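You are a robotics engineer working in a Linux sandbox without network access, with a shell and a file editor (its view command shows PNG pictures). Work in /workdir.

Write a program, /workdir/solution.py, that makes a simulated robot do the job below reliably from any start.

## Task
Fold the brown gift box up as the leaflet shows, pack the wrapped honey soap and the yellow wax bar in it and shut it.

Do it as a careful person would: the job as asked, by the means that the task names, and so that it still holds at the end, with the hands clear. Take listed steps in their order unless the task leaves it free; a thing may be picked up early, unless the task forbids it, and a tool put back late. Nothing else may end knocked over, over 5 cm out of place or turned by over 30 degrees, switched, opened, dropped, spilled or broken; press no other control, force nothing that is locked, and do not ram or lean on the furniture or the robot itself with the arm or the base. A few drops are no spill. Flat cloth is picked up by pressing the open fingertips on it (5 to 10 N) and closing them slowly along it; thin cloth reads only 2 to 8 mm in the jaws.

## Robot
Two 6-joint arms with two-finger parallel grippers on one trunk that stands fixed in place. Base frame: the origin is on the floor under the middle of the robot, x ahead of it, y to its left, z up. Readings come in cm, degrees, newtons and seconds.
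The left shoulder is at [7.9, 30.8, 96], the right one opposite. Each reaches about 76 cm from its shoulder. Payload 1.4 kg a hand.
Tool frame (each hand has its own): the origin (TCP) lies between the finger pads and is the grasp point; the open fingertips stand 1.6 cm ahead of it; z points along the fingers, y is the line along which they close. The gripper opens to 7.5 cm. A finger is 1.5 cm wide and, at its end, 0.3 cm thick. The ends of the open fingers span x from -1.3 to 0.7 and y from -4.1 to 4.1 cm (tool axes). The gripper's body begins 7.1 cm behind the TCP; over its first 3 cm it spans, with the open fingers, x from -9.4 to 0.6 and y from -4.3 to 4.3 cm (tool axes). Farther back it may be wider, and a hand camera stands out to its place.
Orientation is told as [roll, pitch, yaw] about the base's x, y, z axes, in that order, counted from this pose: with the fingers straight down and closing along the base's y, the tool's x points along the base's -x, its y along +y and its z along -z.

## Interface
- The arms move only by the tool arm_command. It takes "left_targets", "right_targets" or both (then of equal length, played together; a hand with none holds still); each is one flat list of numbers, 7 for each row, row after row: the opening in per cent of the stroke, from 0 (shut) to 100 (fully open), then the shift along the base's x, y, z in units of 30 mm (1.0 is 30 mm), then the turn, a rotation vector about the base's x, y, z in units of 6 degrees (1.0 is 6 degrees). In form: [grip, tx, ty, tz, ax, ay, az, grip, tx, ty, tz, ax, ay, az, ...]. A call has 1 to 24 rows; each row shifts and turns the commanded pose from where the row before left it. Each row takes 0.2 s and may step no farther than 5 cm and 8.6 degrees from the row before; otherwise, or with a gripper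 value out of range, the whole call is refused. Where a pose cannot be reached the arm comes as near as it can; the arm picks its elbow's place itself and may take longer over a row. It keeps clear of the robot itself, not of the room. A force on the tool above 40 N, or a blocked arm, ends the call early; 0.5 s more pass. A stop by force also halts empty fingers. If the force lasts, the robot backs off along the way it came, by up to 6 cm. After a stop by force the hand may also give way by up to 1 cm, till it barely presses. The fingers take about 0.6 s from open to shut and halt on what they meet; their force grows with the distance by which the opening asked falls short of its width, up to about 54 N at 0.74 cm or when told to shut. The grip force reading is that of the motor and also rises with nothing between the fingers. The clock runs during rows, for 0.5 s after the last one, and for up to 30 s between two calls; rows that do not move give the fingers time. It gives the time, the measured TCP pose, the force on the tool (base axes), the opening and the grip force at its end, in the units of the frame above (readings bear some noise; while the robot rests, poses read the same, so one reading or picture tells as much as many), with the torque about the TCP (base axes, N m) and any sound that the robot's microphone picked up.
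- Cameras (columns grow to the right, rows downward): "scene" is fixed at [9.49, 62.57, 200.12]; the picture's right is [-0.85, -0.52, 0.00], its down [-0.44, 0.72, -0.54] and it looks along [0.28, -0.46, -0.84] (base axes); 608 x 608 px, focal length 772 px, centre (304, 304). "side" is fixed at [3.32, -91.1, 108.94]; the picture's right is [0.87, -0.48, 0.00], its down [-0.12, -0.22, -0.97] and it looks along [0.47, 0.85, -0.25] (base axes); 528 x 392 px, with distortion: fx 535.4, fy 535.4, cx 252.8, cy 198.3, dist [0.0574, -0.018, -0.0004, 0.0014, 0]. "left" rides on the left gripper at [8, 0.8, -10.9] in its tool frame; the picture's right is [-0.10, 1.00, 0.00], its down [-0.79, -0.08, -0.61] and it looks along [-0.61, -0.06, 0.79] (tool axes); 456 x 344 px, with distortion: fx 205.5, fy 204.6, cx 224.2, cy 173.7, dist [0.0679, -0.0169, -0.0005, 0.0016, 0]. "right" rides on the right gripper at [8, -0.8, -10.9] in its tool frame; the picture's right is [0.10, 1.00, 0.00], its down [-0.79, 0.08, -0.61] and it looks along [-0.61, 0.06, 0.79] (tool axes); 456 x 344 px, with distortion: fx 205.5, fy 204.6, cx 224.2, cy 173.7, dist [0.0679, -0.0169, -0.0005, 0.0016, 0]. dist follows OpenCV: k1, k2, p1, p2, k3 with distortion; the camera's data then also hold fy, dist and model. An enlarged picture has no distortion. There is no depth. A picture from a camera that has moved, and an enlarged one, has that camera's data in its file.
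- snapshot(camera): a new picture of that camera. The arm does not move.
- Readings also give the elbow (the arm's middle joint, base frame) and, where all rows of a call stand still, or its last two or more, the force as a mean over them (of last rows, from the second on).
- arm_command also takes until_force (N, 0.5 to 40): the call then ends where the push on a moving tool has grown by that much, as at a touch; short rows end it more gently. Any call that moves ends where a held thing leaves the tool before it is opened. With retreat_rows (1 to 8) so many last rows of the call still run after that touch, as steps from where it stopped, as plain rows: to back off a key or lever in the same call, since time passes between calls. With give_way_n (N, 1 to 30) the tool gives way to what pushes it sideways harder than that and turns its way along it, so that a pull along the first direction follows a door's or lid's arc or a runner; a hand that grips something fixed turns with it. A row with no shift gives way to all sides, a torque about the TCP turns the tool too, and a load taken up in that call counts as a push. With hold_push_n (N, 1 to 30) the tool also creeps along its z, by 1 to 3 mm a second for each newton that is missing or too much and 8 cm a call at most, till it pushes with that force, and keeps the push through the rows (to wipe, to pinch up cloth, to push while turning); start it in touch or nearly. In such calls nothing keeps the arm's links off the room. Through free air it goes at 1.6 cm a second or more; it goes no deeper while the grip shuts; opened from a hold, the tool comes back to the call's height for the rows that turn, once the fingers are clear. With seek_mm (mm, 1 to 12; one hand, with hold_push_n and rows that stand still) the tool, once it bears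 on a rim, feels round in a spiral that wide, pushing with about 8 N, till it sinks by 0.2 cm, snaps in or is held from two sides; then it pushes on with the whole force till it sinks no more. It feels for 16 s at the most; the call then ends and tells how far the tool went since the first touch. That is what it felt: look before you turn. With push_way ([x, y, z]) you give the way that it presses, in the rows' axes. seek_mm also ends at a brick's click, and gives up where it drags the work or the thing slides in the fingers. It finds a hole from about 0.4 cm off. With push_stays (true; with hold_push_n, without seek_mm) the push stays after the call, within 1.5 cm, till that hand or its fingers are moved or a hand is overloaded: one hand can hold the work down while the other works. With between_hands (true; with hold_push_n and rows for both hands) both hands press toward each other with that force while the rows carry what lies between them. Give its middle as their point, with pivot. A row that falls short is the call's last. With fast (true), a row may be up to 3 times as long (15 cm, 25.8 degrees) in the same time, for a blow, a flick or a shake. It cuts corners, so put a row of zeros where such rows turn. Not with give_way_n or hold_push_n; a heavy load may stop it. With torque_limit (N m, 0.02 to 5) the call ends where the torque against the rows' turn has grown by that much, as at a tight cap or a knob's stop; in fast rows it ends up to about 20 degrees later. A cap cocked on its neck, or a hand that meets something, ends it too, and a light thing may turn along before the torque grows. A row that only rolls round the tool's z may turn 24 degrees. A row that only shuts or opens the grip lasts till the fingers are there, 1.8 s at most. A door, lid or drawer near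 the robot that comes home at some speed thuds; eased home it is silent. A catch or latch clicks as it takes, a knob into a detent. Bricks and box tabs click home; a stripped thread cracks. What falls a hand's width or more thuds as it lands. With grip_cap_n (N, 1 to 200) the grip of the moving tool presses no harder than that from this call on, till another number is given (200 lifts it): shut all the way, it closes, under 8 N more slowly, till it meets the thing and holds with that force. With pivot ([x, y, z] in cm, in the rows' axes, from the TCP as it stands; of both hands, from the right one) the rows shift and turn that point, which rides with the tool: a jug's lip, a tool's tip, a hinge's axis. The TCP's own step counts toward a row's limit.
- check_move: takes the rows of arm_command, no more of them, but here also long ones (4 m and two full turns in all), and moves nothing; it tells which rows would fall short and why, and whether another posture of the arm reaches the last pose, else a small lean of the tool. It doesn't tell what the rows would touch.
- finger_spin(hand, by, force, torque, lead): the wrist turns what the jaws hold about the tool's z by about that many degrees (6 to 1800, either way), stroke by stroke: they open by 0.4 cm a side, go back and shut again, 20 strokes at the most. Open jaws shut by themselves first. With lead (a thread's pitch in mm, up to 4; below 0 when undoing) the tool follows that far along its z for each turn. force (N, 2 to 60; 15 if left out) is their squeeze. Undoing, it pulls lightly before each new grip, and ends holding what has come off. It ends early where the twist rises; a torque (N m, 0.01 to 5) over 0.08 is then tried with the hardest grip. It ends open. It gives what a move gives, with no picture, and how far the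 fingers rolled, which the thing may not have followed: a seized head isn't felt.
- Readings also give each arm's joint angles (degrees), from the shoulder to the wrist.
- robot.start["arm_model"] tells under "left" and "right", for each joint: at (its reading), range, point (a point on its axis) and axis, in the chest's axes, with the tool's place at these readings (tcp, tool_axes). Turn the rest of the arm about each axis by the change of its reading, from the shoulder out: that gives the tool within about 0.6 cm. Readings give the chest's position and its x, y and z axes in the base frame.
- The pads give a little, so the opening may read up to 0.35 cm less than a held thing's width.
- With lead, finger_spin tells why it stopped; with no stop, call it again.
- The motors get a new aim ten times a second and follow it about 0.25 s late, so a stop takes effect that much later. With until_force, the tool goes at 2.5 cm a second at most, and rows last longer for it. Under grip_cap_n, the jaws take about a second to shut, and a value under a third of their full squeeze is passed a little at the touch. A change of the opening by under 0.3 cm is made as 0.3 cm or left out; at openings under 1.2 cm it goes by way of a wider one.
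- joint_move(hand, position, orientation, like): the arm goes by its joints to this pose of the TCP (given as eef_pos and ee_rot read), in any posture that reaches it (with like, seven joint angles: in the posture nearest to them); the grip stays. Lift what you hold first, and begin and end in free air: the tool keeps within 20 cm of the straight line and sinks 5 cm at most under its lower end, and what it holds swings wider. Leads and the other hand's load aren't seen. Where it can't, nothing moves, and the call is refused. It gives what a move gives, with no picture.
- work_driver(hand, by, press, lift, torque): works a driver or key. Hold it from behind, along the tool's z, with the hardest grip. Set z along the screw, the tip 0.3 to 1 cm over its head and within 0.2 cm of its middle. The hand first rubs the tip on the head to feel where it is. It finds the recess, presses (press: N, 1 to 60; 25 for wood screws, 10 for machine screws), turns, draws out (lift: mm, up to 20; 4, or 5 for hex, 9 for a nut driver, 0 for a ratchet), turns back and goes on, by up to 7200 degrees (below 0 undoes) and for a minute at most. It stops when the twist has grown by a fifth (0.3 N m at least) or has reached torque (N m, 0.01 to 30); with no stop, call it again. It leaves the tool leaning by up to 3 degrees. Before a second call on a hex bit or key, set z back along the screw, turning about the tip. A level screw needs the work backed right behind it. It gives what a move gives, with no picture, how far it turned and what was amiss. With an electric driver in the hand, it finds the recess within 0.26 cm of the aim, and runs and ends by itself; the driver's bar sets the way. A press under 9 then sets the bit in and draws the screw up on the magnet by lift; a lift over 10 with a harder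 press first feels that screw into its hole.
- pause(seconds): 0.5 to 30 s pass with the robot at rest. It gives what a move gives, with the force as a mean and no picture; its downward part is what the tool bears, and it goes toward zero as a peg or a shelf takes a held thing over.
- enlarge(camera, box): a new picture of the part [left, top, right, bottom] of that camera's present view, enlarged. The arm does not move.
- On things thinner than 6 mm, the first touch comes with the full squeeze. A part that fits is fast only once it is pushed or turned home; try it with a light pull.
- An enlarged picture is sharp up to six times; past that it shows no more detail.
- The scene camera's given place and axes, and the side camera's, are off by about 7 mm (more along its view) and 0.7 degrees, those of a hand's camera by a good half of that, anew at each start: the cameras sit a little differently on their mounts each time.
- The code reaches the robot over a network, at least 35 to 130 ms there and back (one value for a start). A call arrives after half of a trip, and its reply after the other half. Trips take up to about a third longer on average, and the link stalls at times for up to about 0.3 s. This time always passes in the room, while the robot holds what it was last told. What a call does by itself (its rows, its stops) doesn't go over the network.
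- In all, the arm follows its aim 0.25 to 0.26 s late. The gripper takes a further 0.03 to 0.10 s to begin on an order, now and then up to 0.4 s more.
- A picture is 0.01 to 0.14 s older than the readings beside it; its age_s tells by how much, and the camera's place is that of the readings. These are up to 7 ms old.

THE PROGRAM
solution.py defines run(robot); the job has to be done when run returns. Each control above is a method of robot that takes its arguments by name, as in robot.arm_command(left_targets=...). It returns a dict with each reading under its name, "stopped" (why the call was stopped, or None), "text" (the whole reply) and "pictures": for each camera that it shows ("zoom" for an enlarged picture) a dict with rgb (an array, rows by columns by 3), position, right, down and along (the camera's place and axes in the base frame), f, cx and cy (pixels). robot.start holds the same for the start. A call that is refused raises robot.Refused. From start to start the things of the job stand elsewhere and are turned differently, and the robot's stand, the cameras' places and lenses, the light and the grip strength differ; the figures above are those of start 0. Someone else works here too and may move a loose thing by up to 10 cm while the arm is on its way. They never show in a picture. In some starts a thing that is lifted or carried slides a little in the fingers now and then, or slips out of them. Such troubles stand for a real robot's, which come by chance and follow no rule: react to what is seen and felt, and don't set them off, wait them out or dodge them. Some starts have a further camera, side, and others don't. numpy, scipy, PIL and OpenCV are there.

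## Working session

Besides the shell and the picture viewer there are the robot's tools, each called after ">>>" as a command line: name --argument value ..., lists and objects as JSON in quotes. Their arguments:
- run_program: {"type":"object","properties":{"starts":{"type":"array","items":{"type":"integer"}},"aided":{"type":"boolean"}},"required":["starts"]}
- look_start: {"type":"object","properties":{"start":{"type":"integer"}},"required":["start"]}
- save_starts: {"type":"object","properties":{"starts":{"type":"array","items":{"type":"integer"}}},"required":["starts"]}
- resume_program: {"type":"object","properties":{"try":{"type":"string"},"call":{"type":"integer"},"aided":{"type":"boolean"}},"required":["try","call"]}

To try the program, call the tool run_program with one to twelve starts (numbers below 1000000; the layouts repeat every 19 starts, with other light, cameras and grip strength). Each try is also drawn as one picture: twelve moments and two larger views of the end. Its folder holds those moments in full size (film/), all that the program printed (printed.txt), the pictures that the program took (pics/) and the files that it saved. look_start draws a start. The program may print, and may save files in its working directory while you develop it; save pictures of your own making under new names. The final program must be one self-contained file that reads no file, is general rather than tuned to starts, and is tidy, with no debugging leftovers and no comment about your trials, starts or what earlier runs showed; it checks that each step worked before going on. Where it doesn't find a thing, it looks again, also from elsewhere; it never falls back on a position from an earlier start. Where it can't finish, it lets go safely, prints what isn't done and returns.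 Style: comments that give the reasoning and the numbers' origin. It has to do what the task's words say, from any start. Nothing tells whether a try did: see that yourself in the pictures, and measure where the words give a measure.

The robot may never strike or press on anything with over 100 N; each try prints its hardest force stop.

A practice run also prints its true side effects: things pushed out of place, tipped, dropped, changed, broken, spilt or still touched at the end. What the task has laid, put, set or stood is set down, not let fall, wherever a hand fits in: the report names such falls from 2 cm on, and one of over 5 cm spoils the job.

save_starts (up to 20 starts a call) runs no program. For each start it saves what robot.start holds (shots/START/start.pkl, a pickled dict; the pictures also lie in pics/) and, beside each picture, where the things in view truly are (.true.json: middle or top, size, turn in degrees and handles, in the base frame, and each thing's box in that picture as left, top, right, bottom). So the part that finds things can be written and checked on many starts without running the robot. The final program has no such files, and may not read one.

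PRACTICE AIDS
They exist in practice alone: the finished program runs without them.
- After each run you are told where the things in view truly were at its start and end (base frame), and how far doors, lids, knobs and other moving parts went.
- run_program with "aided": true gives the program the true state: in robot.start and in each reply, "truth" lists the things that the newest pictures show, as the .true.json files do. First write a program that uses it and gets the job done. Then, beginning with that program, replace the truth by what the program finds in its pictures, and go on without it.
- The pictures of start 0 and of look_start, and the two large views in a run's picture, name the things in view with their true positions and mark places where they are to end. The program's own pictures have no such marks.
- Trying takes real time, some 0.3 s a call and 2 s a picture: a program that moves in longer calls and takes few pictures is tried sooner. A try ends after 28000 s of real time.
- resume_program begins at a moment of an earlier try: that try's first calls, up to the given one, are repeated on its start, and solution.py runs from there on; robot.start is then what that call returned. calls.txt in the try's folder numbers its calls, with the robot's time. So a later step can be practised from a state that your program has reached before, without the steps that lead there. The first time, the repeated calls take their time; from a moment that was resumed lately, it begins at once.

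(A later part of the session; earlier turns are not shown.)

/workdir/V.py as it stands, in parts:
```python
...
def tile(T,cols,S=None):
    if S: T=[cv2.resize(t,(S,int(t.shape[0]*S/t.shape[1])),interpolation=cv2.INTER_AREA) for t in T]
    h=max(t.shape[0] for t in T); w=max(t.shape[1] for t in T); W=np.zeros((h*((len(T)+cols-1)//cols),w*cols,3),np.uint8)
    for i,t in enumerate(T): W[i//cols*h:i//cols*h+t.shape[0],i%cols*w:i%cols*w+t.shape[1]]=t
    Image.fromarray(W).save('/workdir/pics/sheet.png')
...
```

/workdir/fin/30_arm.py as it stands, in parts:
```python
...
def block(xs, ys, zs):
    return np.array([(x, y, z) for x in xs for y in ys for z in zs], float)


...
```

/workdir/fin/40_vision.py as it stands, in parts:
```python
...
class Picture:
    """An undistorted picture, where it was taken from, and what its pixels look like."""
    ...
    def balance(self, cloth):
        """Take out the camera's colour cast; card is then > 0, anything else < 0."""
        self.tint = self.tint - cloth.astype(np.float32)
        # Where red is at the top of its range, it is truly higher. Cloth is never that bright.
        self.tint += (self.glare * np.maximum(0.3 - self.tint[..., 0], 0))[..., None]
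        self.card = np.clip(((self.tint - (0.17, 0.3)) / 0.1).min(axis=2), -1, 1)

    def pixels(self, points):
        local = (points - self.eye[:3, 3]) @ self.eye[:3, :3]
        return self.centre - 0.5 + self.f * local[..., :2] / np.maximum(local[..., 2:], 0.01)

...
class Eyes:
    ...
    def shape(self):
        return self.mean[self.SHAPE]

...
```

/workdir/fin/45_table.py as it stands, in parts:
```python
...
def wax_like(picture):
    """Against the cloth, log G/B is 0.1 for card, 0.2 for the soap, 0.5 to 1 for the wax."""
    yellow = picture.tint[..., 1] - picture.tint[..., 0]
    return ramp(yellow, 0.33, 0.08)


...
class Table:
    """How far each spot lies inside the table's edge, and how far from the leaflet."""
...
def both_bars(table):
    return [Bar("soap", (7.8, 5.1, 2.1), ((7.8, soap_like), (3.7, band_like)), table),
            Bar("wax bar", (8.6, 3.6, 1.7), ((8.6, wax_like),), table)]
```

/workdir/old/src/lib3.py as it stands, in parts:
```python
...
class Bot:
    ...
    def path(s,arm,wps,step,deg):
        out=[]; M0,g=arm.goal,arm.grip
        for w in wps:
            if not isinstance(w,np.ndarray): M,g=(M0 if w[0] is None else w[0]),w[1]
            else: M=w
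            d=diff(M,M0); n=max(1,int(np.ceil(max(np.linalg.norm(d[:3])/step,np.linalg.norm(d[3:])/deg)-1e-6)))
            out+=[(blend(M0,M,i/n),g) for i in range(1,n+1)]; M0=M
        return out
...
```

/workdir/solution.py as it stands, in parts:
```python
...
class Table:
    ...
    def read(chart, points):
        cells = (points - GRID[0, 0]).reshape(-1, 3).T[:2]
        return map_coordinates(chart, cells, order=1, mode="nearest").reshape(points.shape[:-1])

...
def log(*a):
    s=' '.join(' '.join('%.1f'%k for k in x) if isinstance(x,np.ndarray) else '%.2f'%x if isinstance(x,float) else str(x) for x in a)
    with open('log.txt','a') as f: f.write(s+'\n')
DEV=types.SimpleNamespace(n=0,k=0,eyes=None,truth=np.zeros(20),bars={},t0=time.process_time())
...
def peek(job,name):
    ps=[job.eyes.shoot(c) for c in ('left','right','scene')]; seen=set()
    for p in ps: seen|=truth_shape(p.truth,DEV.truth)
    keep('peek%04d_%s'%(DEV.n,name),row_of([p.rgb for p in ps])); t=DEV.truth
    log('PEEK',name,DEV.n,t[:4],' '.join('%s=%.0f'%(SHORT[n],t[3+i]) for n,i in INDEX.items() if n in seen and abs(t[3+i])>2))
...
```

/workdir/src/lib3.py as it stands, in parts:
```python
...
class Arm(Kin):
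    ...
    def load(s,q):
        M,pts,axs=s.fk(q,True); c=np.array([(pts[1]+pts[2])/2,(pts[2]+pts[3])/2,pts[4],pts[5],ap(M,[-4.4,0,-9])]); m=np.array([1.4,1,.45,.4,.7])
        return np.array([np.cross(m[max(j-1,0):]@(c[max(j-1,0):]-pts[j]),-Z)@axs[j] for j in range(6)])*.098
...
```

```bash
cd /workdir && cat fin/75_lid.py fin/90_run.py dev.py st.sh tl.sh ed.py V.py
```

```text
# ======================================================================================
# The lid. Its wings must stand a little past square to find their way into the box.
# ======================================================================================

LID_LENGTH = TUCK - LID
LID_FOLDS = {"lid": (-10, 92), "tuck": (0, 116)}


def lid_frame(job, angle=None):
    """On the lid's crease: x along u, y up the lid, z out of its inner face."""
    shape = job.eyes.shape.copy()
    if angle is not None:
        shape[3 + INDEX["lid"]] = angle
    return panel_frames(shape)[INDEX["lid"]] @ pose(position=(0, LID, CARD / 2))


def tuck_frame(job, lid, tuck):
    """The same on the tuck's crease, for these angles of lid and tuck."""
    return lid_frame(job, lid) @ pose(rot(X, tuck), LID_LENGTH * Y)


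def from_side(out, lean, up=Z):
    """The hand leans outward from up, with its fins pointing inward."""
    return axes(-sin(lean) * out - cos(lean) * up, out)


def fold_wing(job, arm):
    """Sweep a wing round with one finger till it lies nearly flat on the lid."""
    hands, eyes, holder = job.hands, job.eyes, job.hands.other(arm)
    wing, grasp = arm.name + " wing", take_front_wall(job, holder)
    # The push on the wing is high up and would lift the front, so the holder leans on that.
    hands.move(holder, To(force=-14 * Z), about(apply(grasp, TIP), eyes.box[:3, 0], -4) @ grasp)
    eyes.glance()
    crease, lid = side_crease(job, arm), lid_frame(job)

    def at(angle, force=0):
        frame = lid @ pose(rot(Y, arm.side * angle), (-arm.side * WING, 4.7, 0))
        swing = np.interp(angle, (0, 60, 130), (0, 10, 30))
        rotation = from_side(cos(swing) * crease.e - sin(swing) * crease.t, 72)
        return To(tool_at(apply(frame, (-arm.side * 3.9, 0, -0.4)), rotation), 0, force * frame[:3, 2], TIP)

    first = eyes.angle(wing) - 25
    start = at(first).pose
    hands.travel(arm, To(shifted(start, 8 * crease.e + 4 * Z), 0, ZERO, TIP), shifted(start, 4 * crease.e),
                 start, step=2)
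    hands.settle(arm)
    hands.push_along(arm, [at(angle, 3.5 if angle < 50 else 3) for angle in (*range(5, 146, 20), 168)
                           if angle > first], each=1, step=0.8, gain=0.5)
    hands.wait(20)
    arm.bias = np.zeros(6)
    hands.move(arm, at(150, 2.5), at(130, 1.6), at(110, 0.8), at(90), at(65), step=0.8)
    hands.move(arm, shifted(arm.aim.pose, 6 * crease.e + 3 * Z))
    park(hands, arm)
    hands.move(holder, grasp)
    leave_front_wall(hands, holder)
    eyes.expect_angles({wing: 100})
    eyes.look(folds={wing: (0, 130)})


def fold_tuck(job, arm):
    """Pinch the tuck and turn it about its crease. It is folded only so far that it will still
    spring against the front wall, which is what keeps the lid shut."""
    hands, eyes, holder = job.hands, job.eyes, job.hands.other(arm)
    take_front_wall(job, holder)
    hands.move(holder, To(force=-14 * Z))
    eyes.glance()
    out, lid, tuck = side_crease(job, arm).e, eyes.angle("lid"), eyes.angle("tuck")

    def at(lid, tuck):
        frame = tuck_frame(job, lid, tuck)
        return tool_at(apply(frame, (-arm.side * 4.8, 4.3, 0)), from_side(out, 42, frame[:3, 1]))

    def drawn_back(by, aside=0):
        return shifted(grasp, aside * out - by * grasp[:3, 2])

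    grasp = at(lid, tuck)
    hands.travel(arm, To(drawn_back(7, 3), 4, ZERO, TIP), drawn_back(4), grasp, step=2)
    hands.settle(arm)
    pinch(hands, arm, 30)
    # The lid is held back a little, so that its own crease doesn't bend instead.
    hands.move(arm, *[at(*angles) for angles in np.linspace((lid, tuck), (-6, 88), 10)], step=1, turn=5)
    hands.wait(10)
    hands.move(arm, at(-4, 79), at(-2, 66), at(0, 55), step=1, turn=5)
    hands.grip(arm, 3)
    grasp = arm.aim.pose
    hands.travel(arm, drawn_back(5), drawn_back(5, 6), step=1.5)
    park(hands, arm)
    leave_front_wall(hands, holder)
    eyes.expect_angles({"tuck": 48})
    eyes.look(folds=LID_FOLDS)


def shut_lid(job, arm):
    """The open hand holds the lid's bend between its fingertips: the near one keeps the tuck
    turned in while the far one brings the lid down. The other hand backs the box."""
    hands, eyes, holder = job.hands, job.eyes, job.hands.other(arm)
    if eyes.angle("lid") > 66:
        return press_lid(job, arm)
    put_back(job)
    out, crease = side_crease(job, arm).e, side_crease(job, holder)
    far_side = np.sign(from_side(out, 22)[:3, 1] @ crease.t) * Y

    def behind(clear):
        return crease.pose(1 - SIDE, 5.2, 55, WALL + 0.95 + clear, swing=-5)

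    def turned(lean):
        return rot(eyes.box[:3, 0], lean) @ from_side(out, 22)

    def astride(lid, tuck, radius, lean, on_tuck=0, on_lid=0, wide=0, clear=0):
        """A fingertip's corner stands out by 0.25 cm toward a level face."""
        base, flap = lid_frame(job, lid), tuck_frame(job, lid, tuck)
        near = apply(flap, (0, radius, -CARD / 2 - 0.25 * abs(flap[2, 2]) - clear))
        depth = (near - base[:3, 3]) @ base[:3, 2] + CARD / 2 + 0.25 * abs(base[2, 2])
        gap = min(OPEN, depth / max(-turned(lean) @ far_side @ base[:3, 2], 0.01) + wide)
        pad = TIP - gap / 2 * far_side
        return To(tool_at(near, turned(lean), pad), gap, on_tuck * flap[:3, 2] + on_lid * base[:3, 2], pad)

    def pressing(lid, along, lean, gap, force):
        base, pad = lid_frame(job, lid), TIP + gap / 2 * far_side
        return To(tool_at(apply(base, (0, along, -0.39)), turned(lean), pad), gap, force * base[:3, 2], pad)

    way_in = [shifted(behind(2), 14 * crease.e + 8 * Z), shifted(behind(2), 8 * crease.e + 2 * Z), behind(2)]
    hands.travel(holder, To(way_in[0], 0, ZERO, TIP), *way_in[1:], step=2)
    hands.move(holder, behind(-0.2), step=0.6)
    hands.settle(holder)
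    start = astride(eyes.angle("lid"), eyes.angle("tuck"), 4.8, 5, wide=9, clear=1)
    hands.travel(arm, To(shifted(start.pose, 4 * Z + 10 * out), OPEN, ZERO, start.point),
                 shifted(start.pose, 3 * Z), start, step=2)
    hands.settle(arm)
    # Pushing the tuck bends the lid's crease by up to 10 degrees as well.
    lid = min(eyes.angle("lid"), 38)
    hands.push_along(arm, [astride(lid + 5, 60, 4.8, 5, 1.3, wide=9), astride(lid + 8, 72, 4.8, 5, 2.5, wide=9),
                           astride(lid + 9, 85, 4.7, 5, 3.5, wide=9), astride(lid + 9, 98, 4.5, 3, 4, wide=3),
                           astride(lid + 10, 110, 4.2, 0, 4.3, wide=0.5)], each=1, gain=0.5)
    hands.move(holder, To(force=-1.5 * crease.t))
    # The tuck's edge passes the front wall's top at a lid angle of 58 degrees. At 114 degrees
    # the tuck rests on the wings, and then it clears that wall by 0.8 cm.
    hands.push_along(arm, [astride(*row) for row in (
        (22, 114, 4.2, 2, 3.5, 1.5), (35, 115, 4.2, 8, 3.5, 2), (46, 116, 4.2, 14, 3.5, 2.5),
        (55, 116, 4.1, 18, 3.5, 3), (62, 114, 3.9, 20, 3.5, 3), (67, 113, 3.7, 20, 3, 3.5))
        if row[0] > lid + 5], each=1, gain=0.5)
    peek(job, "lid67")  #DEV
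    # The near finger lets go, and rises clear of the front wall before it opens wide.
    gap = arm.aim.gap
    along = apply(inverse(lid_frame(job, 67)) @ arm.aim.pose, TIP + gap / 2 * far_side)[1]
    arm.bias = np.zeros(6)
    hands.move(arm, pressing(67, along, 20, gap + 0.5, 4.5))
    hands.move(holder, To(force=ZERO))
    hands.move(arm, pressing(69, along, 2, gap + 0.8, 5), pressing(71, along, 2, OPEN, 5), step=0.6, turn=4)
    peek(job, "opened")  #DEV
    hands.push_along(arm, [pressing(angle, along + 0.5, 2, OPEN, force)
                           for angle, force in ((78, 5), (85, 5), (91, 8))], each=1, gain=0.5)
    hands.wait(25)
    let_go(hands, arm)
    hands.move(arm, shifted(arm.aim.pose, 7 * Z), step=0.6)
    park(hands, arm)
    hands.travel(holder, *way_in[::-1], step=2)
    park(hands, holder)
    eyes.expect_angles({"lid": 90, "tuck": 90})
    eyes.look(moved=2, folds=LID_FOLDS)


def press_lid(job, arm):
    """Press a lid home whose tuck is inside, with one fingertip near its front edge."""
    hands, eyes = job.hands, job.eyes

    def at(lid, clear=0):
        return tool_at(apply(lid_frame(job, lid), (0, 8.5, -0.3)) + clear * Z, leaning(arm, 10))

    hands.travel(arm, To(at(70, 6), 0, ZERO, TIP), at(eyes.angle("lid"), 1))
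    hands.move(arm, at(90), To(force=-9 * Z), step=0.4)
    hands.wait(30)
    let_go(hands, arm)
    hands.move(arm, at(90, 7), step=0.8)
    park(hands, arm)
    eyes.expect_angles({"lid": 90, "tuck": 90})
    eyes.look(moved=1, folds=LID_FOLDS)


# ======================================================================================
# The job: the leaflet's steps in their order, each checked and, if need be, done again.
# ======================================================================================

# What a step is called, what does it, what tells that it is done, and what looks anew at
# all that it may have moved.
Step = namedtuple("Step", "name do done review")


class Job:
    def __init__(self, robot):
        self.hands = Hands(robot)
        self.eyes = Eyes(self.hands)
        self.table = self.first_place = self.place = self.swept = None
        self.bars = []
        self.laid_in = {}       # the bars that are in the box, with their poses in its frame
        self.locked = []        # the arms on whose sides the wall has clicked home


def withdraw(job):
    """Get both hands out of whatever they were doing, dropping nothing."""
    hands = job.hands
    for arm in hands.arms:
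        let_go(hands, arm)
        trail, arm.trail = arm.trail, []
        if trail and hands.gap(arm) > 1:     # a bar is still held: take it back and lay it down
            hands.travel(arm, *trail[::-1], step=1)
        if hands.gap(arm) > arm.aim.gap + 0.1:
            hands.grip(arm, min(hands.gap(arm) + 1.4, OPEN))
    for arm in hands.arms:
        tool = arm.aim.pose
        if norm(difference(tool, hand_pose(arm, *ASIDE))[:3]) > 3:
            # Back along the fingers, then up over the standing lid, which is 22 cm high.
            back = shifted(tool, -8 * tool[:3, 2])
            hands.travel(arm, back, shifted(back, max(0, TABLE + 25 - back[2, 3]) * Z), step=1.5)
        park(hands, arm)


def find_box(job, folds):
    """Look for the box from the parking places and, failing that, from others."""
    hands = job.hands
    for place in (ASIDE, *SIDE_VIEWS):
        for arm in hands.arms:
            hands.travel(arm, hand_pose(arm, *place))
        if job.eyes.glance(3, folds) or job.eyes.absorb(job.eyes.pictures, 30, folds):
            return park(hands, *hands.arms)
    raise Trouble("the box was not found")


def steps(job):
    eyes, left, right = job.eyes, job.hands.left, job.hands.right

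    def folding(name, do, least, *panels, **loose):
        """Done when these panels stand at least at that angle."""
        folds = {**loose, **{panel: (0, 115) for panel in panels}}
        return Step(name, do, lambda: all(eyes.angle(panel) > least for panel in panels),
                    lambda: find_box(job, {**loose_walls(job), **folds}))

    def find_bars():
        find_box(job, {})
        if job.laid_in:
            check_contents(job, left)
        for bar in job.bars:
            if bar not in job.laid_in:
                look_for(job, bar)

    # The least angles lie some 15 degrees under those at which a well folded panel stays.
    yield Step("lay the blank out", partial(arrange, job), lambda: not eyes.calibrating, lambda: None)
    yield folding("fold the back wall", partial(fold_back_wall, job), 60, "back", front=(0, 0), tuck=(0, 50))
    yield folding("fold the front wall", partial(fold_front_wall, job), 66, "front")
    yield Step("turn the box", partial(turn_box, job), lambda: not out_of_place(job, 1.7),
               lambda: find_box(job, loose_walls(job)))
    for arm in (right, left):
        yield folding(f"fold the {arm.name} ears", partial(fold_ears, job, arm), 68,
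                      f"{arm.name} front ear", f"{arm.name} back ear")
    for arm in (right, left):
        yield Step(f"lock the {arm.name} side", partial(fold_side, job, arm), lambda: arm in job.locked,
                   lambda: find_box(job, side_folds(job, arm)))
    yield Step("pack the soap and the wax bar", partial(pack, job),
               lambda: all(packed(job, bar) for bar in job.bars), find_bars)
    for arm in (right, left):
        yield folding(f"fold the {arm.name} wing", partial(fold_wing, job, arm), 88, f"{arm.name} wing")
    yield folding("fold the tuck", partial(fold_tuck, job, left), 36, "tuck", lid=(-10, 40))
    yield Step("shut the lid", partial(shut_lid, job, left),
               lambda: eyes.angle("lid") > 83 and eyes.angle("tuck") > 80, lambda: find_box(job, LID_FOLDS))


def attempt(job, step, tries=7):
    """Do a step till it is seen to be done. After any mishap, withdraw and look afresh."""
    upset = False
    for left in range(tries, -1, -1):
        try:
            if upset:
                withdraw(job)
                step.review()
                upset = False
            if step.done():
                return True
            if left:
                log("STEP", step.name, tries - left)  #DEV
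                step.do()
        except Exception as mishap:
            print(f"Trying to {step.name}: {mishap}.")
            dev_mishap(job, mishap)  #DEV
            upset = True
    return False


def run(robot):
    job = Job(robot)
    for step in steps(job):
        if skip_step():  #DEV
            continue  #DEV
        if not attempt(job, step):
            print(f"Not done: could not {step.name}; the steps after that were left undone.")
            log("GAVE UP", step.name)  #DEV
            try:
                withdraw(job)
            except Trouble as trouble:
                print(f"The hands could not be withdrawn: {trouble}.")
            return
        if end_step(job):  #DEV
            return  #DEV
    print("The box is folded, packed and shut.")
import pickle, time, traceback, types, sys
def log(*a):
    s=' '.join(' '.join('%.1f'%k for k in x) if isinstance(x,np.ndarray) else '%.2f'%x if isinstance(x,float) else str(x) for x in a)
    with open('log.txt','a') as f: f.write(s+'\n')
DEV=types.SimpleNamespace(n=0,k=0,eyes=None,truth=np.zeros(20),bars={},t0=time.process_time())
TN={'front wall':'front','back wall':'back','lid':'lid','tuck flap':'tuck'}
for s_ in ('left ','right '): TN.update({s_+a:s_+b for a,b in (('front ear','front ear'),('back ear','back ear'),('outer wall','outer'),('wall top','top'),('inner wall','inner'),('lid wing','wing'))})
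SHORT={n:(n if ' ' not in n else n[0].upper()+''.join(w[:2] for w in n.split()[1:])) for n in PANELS}
def truth_shape(tr,shape):
    seen=set()
    for t in tr or []:
        if t['name']=='brown gift box': shape[:3]=*t['centre'][:2],t['yaw']; shape[3]=t['tilt']; seen.add('box')
        elif t['name'][15:] in TN and 'now' in t: shape[3+INDEX[TN[t['name'][15:]]]]=t['now']; seen.add(TN[t['name'][15:]])
        elif t['name'][0] in 'wy': DEV.bars[t['name']]=np.array([*t['centre'],t['yaw'],t['tilt']])
    return seen
def dev_call(h,control,r):
    DEV.n+=1
    if control in('arm_command','pause'):
        extra=[l for l in r['text'].split('\n') if not l.startswith(('t:','left_','right_','chest','left joints','right joints','stops so far','truth'))]
        if extra: log('  >>',DEV.n,' | '.join(extra)[:200])
def dev_lag(h,a):
    B=DEV.eyes.box; l=B[:3,:3].T@h.lag(a)
    if norm(l)>.7: log('  lag',DEV.n,a.name[0],apply(inverse(B),apply(a.aim.pose,a.aim.point)),'|',l)
def draw(p,shape,label=''):
    im=p.rgb.copy(); im[p.clear==0]=im[p.clear==0]//4*3+np.array([0,0,40],np.uint8); o=p.outline(panel_frames(shape)); m=np.abs(p.crossings(o,.35))<.35
    for q,f,k in zip(p.pixels(o.point),o.free,m): cv2.circle(im,(int(round(q[0])),int(round(q[1]))),1,(0,255,0) if k and f else (0,255,255) if k else (255,0,0) if f else (255,0,255),-1)
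    cv2.putText(im,label,(3,16),0,.55,(255,255,0),2); return im
def keep(name,im): cv2.imwrite('%s.jpg'%name,im[...,::-1],[cv2.IMWRITE_JPEG_QUALITY,85])
def row_of(ims): return np.hstack([cv2.resize(i,(int(i.shape[1]*347/i.shape[0]),347),interpolation=cv2.INTER_AREA) for i in ims])
def dev_fit(eyes,pictures,mean,cov,found,folds):
    DEV.eyes=eyes; DEV.k+=1; seen=set()
    for p in pictures: seen|=truth_shape(p.truth,DEV.truth)
    t=DEV.truth; s='fit%d c%d %s q%.2f/%d box %.1f %.1f %.0f'%(DEV.k,DEV.n,''.join(p.camera[0] for p in pictures),found.mean() if len(found) else 0,len(found),mean[0],mean[1],wrap(mean[2]))
    if 'box' in seen: s+=' (err %.1f %.1f %.0f%s)'%(mean[0]-t[0],mean[1]-t[1],wrap(mean[2]-t[2]),' tilt %d'%t[3] if t[3] else '')
    for n,i in INDEX.items():
        if n in folds or abs(mean[3+i]-eyes.mean[3+i])>5 or (n in seen and abs(mean[3+i]-t[3+i])>5): s+=' %s=%.0f'%(SHORT[n],mean[3+i])+('[%.0f]'%t[3+i] if n in seen else '')
    if len(pictures)==1 and not folds and 'box' in seen and len(found) and found.mean()>.8 and norm(mean[:2]-eyes.mean[:2])<.5 and np.max(eyes.sway)==0: return
    log(s); keep('fit%03d'%DEV.k,row_of([draw(p,mean[:20],'%d %s'%(DEV.k,p.camera)) for p in pictures]))
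def peek(job,name):
    ps=[job.eyes.shoot(c) for c in ('left','right','scene')]; seen=set()
    for p in ps: seen|=truth_shape(p.truth,DEV.truth)
    keep('peek%04d_%s'%(DEV.n,name),row_of([p.rgb for p in ps])); t=DEV.truth
    log('PEEK',name,DEV.n,t[:4],' '.join('%s=%.0f'%(SHORT[n],t[3+i]) for n,i in INDEX.items() if n in seen and abs(t[3+i])>2))
NOPIC=None
class _P(pickle.Pickler):
    def persistent_id(s,o):
        if isinstance(o,Picture): return 'class NOPIC'
        if type(o).__name__=='Robot' or getattr(o,'is_robot',0) is True: return 'robot'
        if isinstance(o,(type,types.FunctionType)) and globals().get(o.__name__) is o: return 'class '+o.__name__
def mark(job,name):
    with open('state_%s.pkl'%name,'wb') as f: _P(f).dump((job,DEV.n,DEV.k,DEV.truth))
    r=job.hands.reading; np.savetxt('state_%s.key'%name,[r['t'],*r['left_joint angles'],*r['right_joint angles']])
    log('MARK',name,'call',DEV.n,'t',job.hands.reading['t'],'cpu %.0f'%(time.process_time()-DEV.t0))
def restore(robot,path):
    class U(pickle.Unpickler):
        def persistent_load(s,i): return robot if i=='robot' else globals()[i[6:]]
    job,DEV.n,DEV.k,DEV.truth=U(open('/workdir/runs/'+path,'rb')).load(); DEV.eyes=job.eyes; return job
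def guarded(f):
    def run(robot):
        try: f(robot)
        except Exception: log(traceback.format_exc()[-900:])
        log('END calls',DEV.n,'cpu %.0f'%(time.process_time()-DEV.t0))
    return run
def dev_bar(bar,pictures,M,q):
    for p in pictures: truth_shape(p.truth,DEV.truth)
    t=DEV.bars.get('wrapped honey soap' if bar.name=='soap' else 'yellow wax bar'); DEV.k+=1
    s='bar%d c%d %s %s q%.2f at %.1f %.1f %.1f %.0f'%(DEV.k,DEV.n,bar.name[:4],''.join(p.camera[0] for p in pictures),q,M[0,3],M[1,3],M[2,3]-TABLE,yaw_of(M))
    if t is not None: s+=' (err %.1f %.1f %.1f %.0f%s)'%(*(M[:3,3]-t[:3]),wrap(yaw_of(M)-t[3],180),' tilt %d'%t[4] if t[4] else '')
    log(s); ims=[]
    for p in pictures:
        Q=p.pixels(apply(M,Bar.EDGES*bar.size/2)); c=Q.mean(0); r=max(np.abs(Q-c).max()*1.6,10); k=100/r
        im=cv2.warpAffine(p.rgb,np.array([[k,0,100-k*c[0]],[0,k,100-k*c[1]]]),(200,200))
        for x in (Q-c)*k+100: cv2.circle(im,(int(x[0]),int(x[1])),1,(0,0,255),-1)
        ims.append(im)
    keep('bar%03d'%DEV.k,np.hstack(ims))
MARKS='A back front B earsR ears right tray packed wingR wings tuck shut'.split()
DEV.step=-1; DEV.skip=-1; DEV.stop=None
def resumed(job,robot,plain=Job.__init__):
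    import glob
    if robot.start['t']<1: plain(job,robot); DEV.eyes=job.eyes; return
    p=np.array(robot.start['left_joint angles']+robot.start['right_joint angles'])
    for f in sorted(glob.glob('/workdir/runs/*/state_*.key'))[::-1]:
        k=np.loadtxt(f)
        if abs(k[0]-robot.start['t'])<.6 and np.abs(k[1:]-p).max()<.31:
            old=restore(robot,f[14:-4]+'.pkl'); DEV.skip=MARKS.index(f.split('_')[-1][:-4])
            vars(job).update({**vars(old),'laid_in':dict(getattr(old,'laid_in',{}) or {})})
            for a in old.hands.arms: vars(a).setdefault('trail',[]); vars(a).setdefault('stopped',False)
            return
Job.__init__=resumed
def skip_step():
    DEV.step+=1; return DEV.step<=DEV.skip
def end_step(job):
    if MARKS[DEV.step]=='shut': job.hands.wait(10); peek(job,'end')
    mark(job,MARKS[DEV.step]); return MARKS[DEV.step]==DEV.stop
def dev_mishap(job,e):
    log('MISHAP',DEV.n,str(e) if isinstance(e,Trouble) else traceback.format_exc()[-700:]); peek(job,'mishap')
def dev_find(bar,pictures,shape,within):
    for p in pictures: truth_shape(p.truth,DEV.truth)
    t=DEV.bars.get('wrapped honey soap' if bar.name=='soap' else 'yellow wax bar')
    ps=[dict(camera=p.camera,n=p.n,eye=p.eye,f=p.f,cx=p.centre[0],cy=p.centre[1],cloth=DEV.eyes.cloth[p.camera],clear=cv2.imencode('.png',p.clear)[1]) for p in pictures]
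    DEV.k+=1; pickle.dump(dict(name=bar.name,pose=bar.pose,within=within,shape=shape.copy(),t=t,pics=ps,table=vars(bar.table),n=DEV.n),open('find%03d.pkl'%DEV.k,'wb'))
def adopt(robot,path):
    job=restore(robot,path); job.hands.reading=robot.start; return job
def angles_now(job,name,names):
    ps=[job.eyes.shoot(c) for c in ('left','right','scene')]
    for p in ps: truth_shape(p.truth,DEV.truth)
    keep('peek%04d_%s'%(DEV.n,name),row_of([p.rgb for p in ps])); log('PEEK',name,DEV.n,DEV.truth[:4],[round(DEV.truth[3+INDEX[n]]) for n in names],'clicks',job.hands.clicks)
#!/bin/bash
# st.sh [run]: per start: retries, mishaps, last mark
n=${1:-$(ls -d /workdir/runs/* | tail -1 | sed 's/.*runs\///; s/_.*//')}; for d in /workdir/runs/${n}_*; do echo "== $(basename $d) $(grep MARK $d/log.txt | tail -1)"; grep -E '^STEP .* [1-9]$|MISHAP|GAVE UP|>>|recount|Error|PEEK end' $d/log.txt | grep -v 'heard: *a* *click' | sed '/^PEEK/s/ [RL]\(frea\|baea\|ou\)=\(89\|90\|91\)//g; /^PEEK/s/ [RL]\(to=8[1-4]\|in=9[5-8]\)//g' | cut -c1-${W:-170}; done
#!/bin/bash
# tl.sh FROM [width]: logs of the last batch from a mark on
n=$(ls -d /workdir/runs/* | tail -1 | sed 's/.*runs\///; s/_.*//'); for d in /workdir/runs/${n}_*; do echo "== $d"; sed -n "${1:+/MARK $1/,\$}p" $d/log.txt | grep -v '^ *File\|\^\^\^\|^ear swing\|try: f(robot)\|staged(\|lambda j\|f(job); mark' | sed '/^fit/s/ (err[^)]*)//; /^PEEK/s/ [RL]\(frea\|baea\|ou\)=\(89\|90\|91\)//g; /^PEEK/s/ [RL]\(to=8[1-4]\|in=9[5-8]\)//g' | cut -c1-${2:-150}; done
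def sub(f,a,b):
    f=f if '/' in f or f=='dev.py' else __import__('glob').glob('/workdir/fin/%s*'%f)[0]
    s=open(f).read(); assert s.count(a)==1,(f,a,s.count(a)); open(f,'w').write(s.replace(a,b))
def between(f,a,b,new):
    """replace from the start of a up to (not including) b"""
    f=f if '/' in f or f=='dev.py' else __import__('glob').glob('/workdir/fin/%s*'%f)[0]
    s=open(f).read(); assert s.count(a)==1,(f,a,s.count(a)); i=s.index(a); j=s.index(b,i+1) if b else len(s); open(f,'w').write(s[:i]+new+s[j:])
import glob,pickle,json,time,os
from PIL import Image
for f in sorted(glob.glob('/workdir/fin/*.py'))+['/workdir/dev.py']: exec(compile(open(f).read(),f,'exec'))
np.set_printoptions(precision=2,suppress=True,linewidth=170)
def rundir(run='last'): return sorted(glob.glob('/workdir/runs/*'))[-1] if run=='last' else sorted(glob.glob('/workdir/runs/%s*'%run))[-1]
def tile(T,cols,S=None):
    if S: T=[cv2.resize(t,(S,int(t.shape[0]*S/t.shape[1])),interpolation=cv2.INTER_AREA) for t in T]
    h=max(t.shape[0] for t in T); w=max(t.shape[1] for t in T); W=np.zeros((h*((len(T)+cols-1)//cols),w*cols,3),np.uint8)
    for i,t in enumerate(T): W[i//cols*h:i//cols*h+t.shape[0],i%cols*w:i%cols*w+t.shape[1]]=t
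    Image.fromarray(W).save('/workdir/pics/sheet.png')
def shot(s): return pickle.load(open('/workdir/shots/%d/start.pkl'%s,'rb'))
def shot_truth(s):
    tr={}
    for f in glob.glob(f'/workdir/shots/{s}/pics/*.true.json'):
        for t in json.load(open(f))['things']: tr[t['name']]=t
    return tr
def load_pics(path):
    out=[]
    for d in pickle.load(open(path,'rb')):
        p=Picture(d['camera'],d,lambda e:d['eye'],None); p.clear=np.unpackbits(d['clear'])[:p.light.size].reshape(p.light.shape); p.balance(d['cloth']); out.append(p)
    return out
def view(fs,cols=3,S=None):
    tile([np.array(Image.open(f).convert('RGB')) for f in fs],cols,S)
```

```bash
cd /workdir && cat > final.sh <<'E'
#!/bin/bash
cd /workdir; cat fin/*.py | grep -v '#DEV$' | python3 -c "import sys; open('solution.py','w').write(sys.stdin.read().rstrip()+'\n')"; python3 -m py_compile solution.py; grep -n 'DEV\|dev_\|log(\|peek(' solution.py; wc -l solution.py
E
chmod +x final.sh; ./final.sh; ls runs | tail -12; ls runs/085_start100/*.pkl; grep -n 'bar[0-9]' runs/085_start100/log.txt | head -60; python3 -m pyflakes solution.py
```

```text
570:        logs = np.log(cv2.GaussianBlur(data["rgb"].astype(np.float32), (0, 0), 0.7) + 6)
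572:        self.light, self.glare = logs[..., 1], logs[..., 0] > np.log(248)
921:            dark = window < np.log(np.exp([np.percentile(window, 5), np.median(window[:5])]).mean())
2341 solution.py
081_start100
082_start100
083_start100
085_start100
085_start103
085_start201
085_start212
085_start213
085_start214
085_start216
085_start218
086_start214
runs/085_start100/find027.pkl
runs/085_start100/find033.pkl
runs/085_start100/find035.pkl
runs/085_start100/find037.pkl
runs/085_start100/find039.pkl
runs/085_start100/find041.pkl
runs/085_start100/find043.pkl
runs/085_start100/find045.pkl
runs/085_start100/find047.pkl
runs/085_start100/find049.pkl
runs/085_start100/find104.pkl
runs/085_start100/find108.pkl
runs/085_start100/find111.pkl
runs/085_start100/find113.pkl
runs/085_start100/find115.pkl
runs/085_start100/find117.pkl
runs/085_start100/find119.pkl
runs/085_start100/find122.pkl
runs/085_start100/find124.pkl
runs/085_start100/find126.pkl
runs/085_start100/find128.pkl
runs/085_start100/find130.pkl
runs/085_start100/find133.pkl
runs/085_start100/find135.pkl
runs/085_start100/find138.pkl
runs/085_start100/find140.pkl
runs/085_start100/find142.pkl
runs/085_start100/find144.pkl
runs/085_start100/find146.pkl
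runs/085_start100/find151.pkl
runs/085_start100/find153.pkl
runs/085_start100/find155.pkl
runs/085_start100/find157.pkl
runs/085_start100/find159.pkl
runs/085_start100/find161.pkl
runs/085_start100/find164.pkl
runs/085_start100/find166.pkl
runs/085_start100/find168.pkl
runs/085_start100/find170.pkl
runs/085_start100/find172.pkl
runs/085_start100/find174.pkl
runs/085_start100/find176.pkl
runs/085_start100/find180.pkl
runs/085_start100/find182.pkl
runs/085_start100/find184.pkl
runs/085_start100/find186.pkl
runs/085_start100/find188.pkl
runs/085_start100/find191.pkl
runs/085_start100/find193.pkl
runs/085_start100/find195.pkl
runs/085_start100/find197.pkl
runs/085_start100/find199.pkl
runs/085_start100/find204.pkl
runs/085_start100/find206.pkl
runs/085_start100/find208.pkl
runs/085_start100/find210.pkl
runs/085_start100/find212.pkl
runs/085_start100/find214.pkl
runs/085_start100/find217.pkl
runs/085_start100/find219.pkl
runs/085_start100/find221.pkl
runs/085_start100/find223.pkl
runs/085_start100/find225.pkl
runs/085_start100/find228.pkl
runs/085_start100/find230.pkl
runs/085_start100/find232.pkl
runs/085_start100/find234.pkl
runs/085_start100/find236.pkl
runs/085_start100/find239.pkl
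runs/085_start100/find241.pkl
runs/085_start100/find244.pkl
runs/085_start100/find246.pkl
runs/085_start100/find248.pkl
runs/085_start100/find251.pkl
runs/085_start100/find253.pkl
runs/085_start100/find255.pkl
runs/085_start100/find257.pkl
runs/085_start100/find259.pkl
runs/085_start100/find264.pkl
runs/085_start100/find266.pkl
runs/085_start100/find269.pkl
runs/085_start100/find271.pkl
runs/085_start100/find273.pkl
runs/085_start100/find276.pkl
runs/085_start100/find278.pkl
runs/085_start100/find280.pkl
runs/085_start100/find283.pkl
runs/085_start100/find285.pkl
runs/085_start100/find287.pkl
runs/085_start100/find289.pkl
runs/085_start100/find291.pkl
runs/085_start100/find294.pkl
runs/085_start100/find296.pkl
runs/085_start100/find298.pkl
runs/085_start100/find300.pkl
runs/085_start100/find302.pkl
runs/085_start100/find305.pkl
runs/085_start100/find307.pkl
runs/085_start100/find309.pkl
runs/085_start100/find311.pkl
runs/085_start100/find313.pkl
runs/085_start100/find318.pkl
runs/085_start100/find320.pkl
runs/085_start100/find322.pkl
runs/085_start100/find324.pkl
runs/085_start100/find326.pkl
runs/085_start100/find328.pkl
runs/085_start100/find331.pkl
runs/085_start100/find333.pkl
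runs/085_start100/find335.pkl
runs/085_start100/find337.pkl
runs/085_start100/find339.pkl
runs/085_start100/find342.pkl
runs/085_start100/find344.pkl
runs/085_start100/find346.pkl
runs/085_start100/find348.pkl
runs/085_start100/find350.pkl
runs/085_start100/find353.pkl
runs/085_start100/find356.pkl
runs/085_start100/find358.pkl
runs/085_start100/find360.pkl
runs/085_start100/find362.pkl
runs/085_start100/find365.pkl
runs/085_start100/find367.pkl
runs/085_start100/find369.pkl
runs/085_start100/find371.pkl
runs/085_start100/find373.pkl
runs/085_start100/find378.pkl
runs/085_start100/find380.pkl
runs/085_start100/find382.pkl
runs/085_start100/find384.pkl
runs/085_start100/find386.pkl
runs/085_start100/find388.pkl
runs/085_start100/find391.pkl
runs/085_start100/find393.pkl
runs/085_start100/find395.pkl
runs/085_start100/find397.pkl
runs/085_start100/find399.pkl
runs/085_start100/find402.pkl
runs/085_start100/find404.pkl
runs/085_start100/find406.pkl
runs/085_start100/find408.pkl
runs/085_start100/find410.pkl
runs/085_start100/find413.pkl
runs/085_start100/find415.pkl
runs/085_start100/find417.pkl
runs/085_start100/find419.pkl
runs/085_start100/find421.pkl
runs/085_start100/find424.pkl
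runs/085_start100/find426.pkl
runs/085_start100/find429.pkl
runs/085_start100/find431.pkl
runs/085_start100/find433.pkl
runs/085_start100/find437.pkl
runs/085_start100/find441.pkl
runs/085_start100/find446.pkl
runs/085_start100/find451.pkl
runs/085_start100/find458.pkl
runs/085_start100/find466.pkl
runs/085_start100/find468.pkl
runs/085_start100/find470.pkl
runs/085_start100/find472.pkl
runs/085_start100/find474.pkl
runs/085_start100/find476.pkl
runs/085_start100/state_A.pkl
runs/085_start100/state_B.pkl
runs/085_start100/state_back.pkl
runs/085_start100/state_ears.pkl
runs/085_start100/state_earsR.pkl
runs/085_start100/state_front.pkl
runs/085_start100/state_right.pkl
runs/085_start100/state_tray.pkl
9:bar28 c51 soap lll q0.77 at 55.9 22.1 1.0 19 (err 1.0 -0.1 0.0 -2)
10:bar29 c51 soap ll q0.40 at 29.9 -69.3 1.0 -0 (err -25.0 -91.5 0.0 -21)
11:bar30 c51 soap lll q0.32 at 43.3 -69.2 1.0 2 (err -11.6 -91.4 0.0 -19)
12:bar31 c51 soap rrr q0.21 at 49.4 -17.5 1.0 62 (err -5.5 -39.7 0.0 41)
13:bar32 c51 soap rrr q0.16 at 58.3 -12.2 1.0 59 (err 3.4 -34.4 0.0 38)
14:bar34 c51 wax  rss q0.98 at 43.2 -32.3 0.8 128 (err 0.5 -0.7 0.0 -1)
16:bar36 c54 soap l q0.92 at 56.0 22.0 1.0 21 (err 1.1 -0.2 0.0 -0)
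17:bar38 c71 soap l q0.92 at 40.0 39.1 1.0 -1 (err 1.3 0.1 0.0 -2)
18:bar40 c76 wax  r q0.99 at 43.4 -32.1 0.8 129 (err 0.7 -0.5 0.0 0)
19:bar42 c93 wax  r q0.36 at 46.4 -40.8 0.8 127 (err 6.7 -2.5 0.0 -52)
20:bar44 c96 wax  s q0.37 at 42.8 -36.5 0.8 92 (err 3.1 1.8 0.0 -87)
21:bar46 c98 wax  sr q0.55 at 40.1 -39.7 0.8 15 (err 0.4 -1.4 0.0 16)
22:bar48 c100 wax  rsr q0.27 at 41.2 -35.4 0.8 137 (err 1.5 2.9 0.0 -42)
23:bar50 c102 wax  rrs q0.28 at 41.1 -35.5 0.8 140 (err 1.4 2.8 0.0 -39)
24:bar51 c102 wax  rsr q0.68 at 40.1 -38.6 0.8 -2 (err 0.4 -0.4 0.0 -1)
97:bar105 c487 soap l q0.85 at 40.1 39.1 1.0 1 (err 1.4 0.1 0.0 0)
100:bar109 c516 soap lr q0.91 at 38.8 2.7 1.3 -1 (err 1.2 -0.3 0.0 -1)
103:bar112 c522 wax  r q0.35 at 41.6 -41.5 0.8 65 (err 1.9 -3.2 0.0 66)
104:bar114 c525 wax  s q0.62 at 40.1 -39.1 0.8 5 (err 0.4 -0.8 0.0 6)
105:bar116 c527 wax  sr q0.57 at 40.2 -39.6 0.8 15 (err 0.5 -1.3 0.0 16)
106:bar118 c529 wax  rsr q0.26 at 41.6 -35.4 0.8 134 (err 1.9 2.9 0.0 -45)
107:bar120 c531 wax  rrs q0.25 at 41.7 -36.0 0.8 143 (err 2.0 2.3 0.0 -36)
108:bar121 c531 wax  rsr q0.69 at 40.1 -38.6 0.8 -1 (err 0.4 -0.3 0.0 -0)
109:bar123 c536 wax  r q0.22 at 47.1 -38.7 0.8 -2 (err 7.4 -0.4 0.0 -1)
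110:bar125 c539 wax  s q0.62 at 40.1 -39.1 0.8 5 (err 0.4 -0.8 0.0 6)
111:bar127 c541 wax  sr q0.57 at 40.2 -39.6 0.8 15 (err 0.5 -1.3 0.0 16)
112:bar129 c543 wax  rsr q0.27 at 41.3 -35.3 0.8 137 (err 1.6 3.0 0.0 -42)
113:bar131 c545 wax  rrs q0.28 at 41.3 -35.3 0.8 138 (err 1.6 3.0 0.0 -41)
114:bar132 c545 wax  rsr q0.70 at 40.1 -38.6 0.8 -1 (err 0.4 -0.3 0.0 -0)
115:bar134 c550 wax  r q0.26 at 41.3 -35.5 0.8 136 (err 1.6 2.8 0.0 -43)
116:bar136 c553 wax  s q0.68 at 40.1 -39.2 0.8 5 (err 0.4 -0.9 0.0 6)
117:bar137 c553 wax  s q0.00 at 52.2 -17.2 0.8 11 (err 12.5 21.1 0.0 12)
118:bar139 c558 wax  r q0.25 at 41.7 -35.9 0.8 139 (err 2.0 2.4 0.0 -40)
119:bar141 c561 wax  s q0.34 at 42.8 -36.3 0.8 94 (err 3.1 2.0 0.0 -85)
120:bar143 c563 wax  sr q0.57 at 40.2 -39.5 0.8 15 (err 0.5 -1.2 0.0 16)
121:bar145 c565 wax  rsr q0.25 at 41.3 -35.8 0.8 144 (err 1.6 2.5 0.0 -35)
122:bar147 c567 wax  rrs q0.28 at 41.1 -35.5 0.8 142 (err 1.4 2.8 0.0 -37)
123:bar148 c567 wax  rsr q0.70 at 40.1 -38.6 0.8 -1 (err 0.4 -0.3 0.0 -0)
128:bar152 c589 soap lr q0.91 at 38.7 2.6 1.3 -1 (err 1.1 -0.4 0.0 -1)
129:bar154 c590 wax  r q0.26 at 41.0 -35.7 0.8 153 (err 1.3 2.6 0.0 -26)
130:bar156 c593 wax  s q0.34 at 42.8 -36.3 0.8 94 (err 3.1 2.0 0.0 -85)
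131:bar158 c595 wax  sr q0.57 at 40.2 -39.6 0.8 15 (err 0.5 -1.3 0.0 16)
132:bar160 c597 wax  rsr q0.44 at 43.0 -41.4 0.8 92 (err 3.3 -3.1 0.0 -87)
133:bar162 c599 wax  rrs q0.27 at 41.4 -35.3 0.8 138 (err 1.7 3.0 0.0 -41)
134:bar163 c599 wax  rsr q0.68 at 40.1 -38.7 0.8 -1 (err 0.4 -0.4 0.0 -0)
136:bar165 c604 wax  r q0.28 at 47.7 -38.8 0.8 -2 (err 8.0 -0.5 0.0 -1)
137:bar167 c607 wax  s q0.68 at 40.1 -39.2 0.8 5 (err 0.4 -0.9 0.0 6)
138:bar169 c612 wax  r q0.25 at 41.7 -35.9 0.8 137 (err 2.0 2.4 0.0 -42)
139:bar171 c615 wax  s q0.34 at 42.8 -36.3 0.8 94 (err 3.1 2.0 0.0 -85)
140:bar173 c617 wax  sr q0.56 at 40.1 -39.6 0.8 15 (err 0.4 -1.3 0.0 16)
141:bar175 c619 wax  rsr q0.44 at 42.8 -41.4 0.8 89 (err 3.1 -3.1 0.0 90)
142:bar177 c621 wax  rrs q0.27 at 41.2 -35.5 0.8 142 (err 1.5 2.8 0.0 -37)
143:bar178 c621 wax  rsr q0.66 at 40.1 -38.8 0.8 -1 (err 0.4 -0.5 0.0 -0)
144:bar179 c621 wax  rr q0.01 at 44.2 3.8 1.1 67 (err 4.5 42.1 0.3 68)
145:bar181 c626 wax  r q0.34 at 41.9 -41.5 0.8 69 (err 2.2 -3.2 0.0 70)
146:bar183 c629 wax  s q0.34 at 42.8 -36.3 0.8 94 (err 3.1 2.0 0.0 -85)
147:bar185 c631 wax  sr q0.62 at 40.1 -39.0 0.8 5 (err 0.4 -0.7 0.0 6)
148:bar187 c633 wax  rsr q0.42 at 43.1 -41.5 0.8 95 (err 3.4 -3.2 0.0 -84)
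149:bar189 c635 wax  rrs q0.27 at 41.4 -35.4 0.8 140 (err 1.7 2.9 0.0 -39)
150:bar190 c635 wax  rsr q0.67 at 40.1 -38.7 0.8 -1 (err 0.4 -0.4 0.0 -0)
python3.13: No module named pyflakes
```

```bash
cd /workdir && ls runs/*/find*.pkl | wc -l; ls runs/*/find*.pkl | sed 's/\/find.*//' | uniq -c; cat b7.py | head -40; nproc; df -h /workdir | tail -1
```

```text
255
    164 runs/085_start100
      9 runs/085_start103
     11 runs/085_start201
     12 runs/085_start212
     11 runs/085_start213
     24 runs/085_start214
     11 runs/085_start216
     13 runs/085_start218
from V import *
import V,types
V.log=lambda *a:None; V.keep=lambda *a:None
st=shot(0); hands=types.SimpleNamespace(left=Arm(st,'left'),right=Arm(st,'right')); hands.arms=hands.left,hands.right
for d in sorted(glob.glob('/workdir/runs/06[56]_*')):
    ps=load_pics(d+'/survey.pkl')
    l=[x for x in open(d+'/log.txt') if x.startswith('fit')][-1].split(); shape=np.r_[float(l[5]),float(l[6]),float(l[7]),np.zeros(17)]
    job=types.SimpleNamespace(hands=hands,table=Table(ps,shape)); job.bars=both_bars(job.table)
    for b in job.bars: b.find(ps,shape)
    box=on_table(*shape[:3]); t=time.time(); A,B=choose_places(job.table,box); t=time.time()-t
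    r1,r2=route(job.table,box,A,FLAT_RIM,CENTROID),route(job.table,A,B,BASE_RIM)
    job.swept=np.concatenate([apply(m,FLAT_RIM) for m in r1[0]]+[apply(m,BASE_RIM) for m in r2[0]])
    print(d[-8:],shape[:3],'A',A[:2,3],round(yaw_of(A)),'B',B[0,3],'cost %.1f %.1f t%.1f'%(r1[1],r2[1],t),[(in_the_way(job,b),next(spare_places(job,b))[:2,3]) for b in job.bars])
    for i in range(5):
        if norm(difference(A,box))<.1: break
        try: s,box=plan_stroke(job,route(job.table,box,A,FLAT_RIM,CENTROID)[0])
        except Trouble as e: print('   ',e); break
        print('   ',*[np.round(t[i][:2]) for t in s.values() for i in (0,-1)],'->',box[:2,3],round(yaw_of(box)))
2
/dev/vda        252G  5.6G   76G   7% /
```

```bash
cd /workdir && cat > C.py <<'E'
from V import *
import V
V.log=lambda *a:None; V.keep=lambda *a:None
def case(f):
    d=pickle.load(open(f,'rb')); run=os.path.dirname(f); ps=[]
    for q in d['pics']:
        rgb=np.array(Image.open(run+'/pics/%03d_zoom.png'%q['n']).convert('RGB'))
        p=Picture(q['camera'],dict(rgb=rgb,f=q['f'],cx=q['cx'],cy=q['cy']),lambda e,q=q:q['eye'],None); p.clear=cv2.imdecode(q['clear'],0); p.balance(q['cloth']); p.n=q['n']; ps.append(p)
    T=Table.__new__(Table); vars(T).update(d['table'])
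    bar=[b for b in both_bars(T) if b.name==d['name']][0]; bar.pose=d['pose']
    return d,ps,bar
def crop(p,c,r=8,S=200,img=None):
    img=p.rgb if img is None else img
    Q=p.pixels(np.array(c)+block((-r,r),(-r,r),(0,))); m=p.pixels(np.array(c)); R=max(np.abs(Q-m).max()*.8,10); k=S/2/R
    return cv2.warpAffine(img,np.array([[k,0,S/2-k*m[0]],[0,k,S/2-k*m[1]]]),(S,S))
def gray(v): return np.repeat(np.uint8(127+127*np.clip(v,-1,1))[...,None],3,2)
E
cat > c1.py <<'E'
from C import *
T=[]
for n in (41,43,49,111):
    d,ps,bar=case('runs/085_start100/find%03d.pkl'%n)
    for p in ps[-2:]:
        c=d['t'][:3]+(0.4,-0.3,0.85)
        px=p.pixels(c+block((-3,0,3),(0,),(0,))).astype(int); px2=p.pixels(c+block((0,),(-4,4),(-1.7,))).astype(int)
        print(n,p.camera,[p.rgb[y,x].tolist() for x,y in np.r_[px,px2] if 0<=y<p.rgb.shape[0] and 0<=x<p.rgb.shape[1]],[p.tint[y,x].round(2).tolist() for x,y in px[1:2]])
        T+=[crop(p,c),crop(p,c,img=gray(wax_like(p)))]
tile(T,6)
E
python3 c1.py
```

```text
Traceback (most recent call last):
  File "/workdir/c1.py", line 4, in <module>
    d,ps,bar=case('runs/085_start100/find%03d.pkl'%n)
             ~~~~^^^^^^^^^^^^^^^^^^^^^^^^^^^^^^^^^^^^
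  File "/workdir/C.py", line 7, in case
    rgb=np.array(Image.open(run+'/pics/%03d_zoom.png'%q['n']).convert('RGB'))
                 ~~~~~~~~~~^^^^^^^^^^^^^^^^^^^^^^^^^^^^^^^^^^
FileNotFoundError: [Errno 2] No such file or directory: 'runs/085_start100/pics/093_zoom.png'
```

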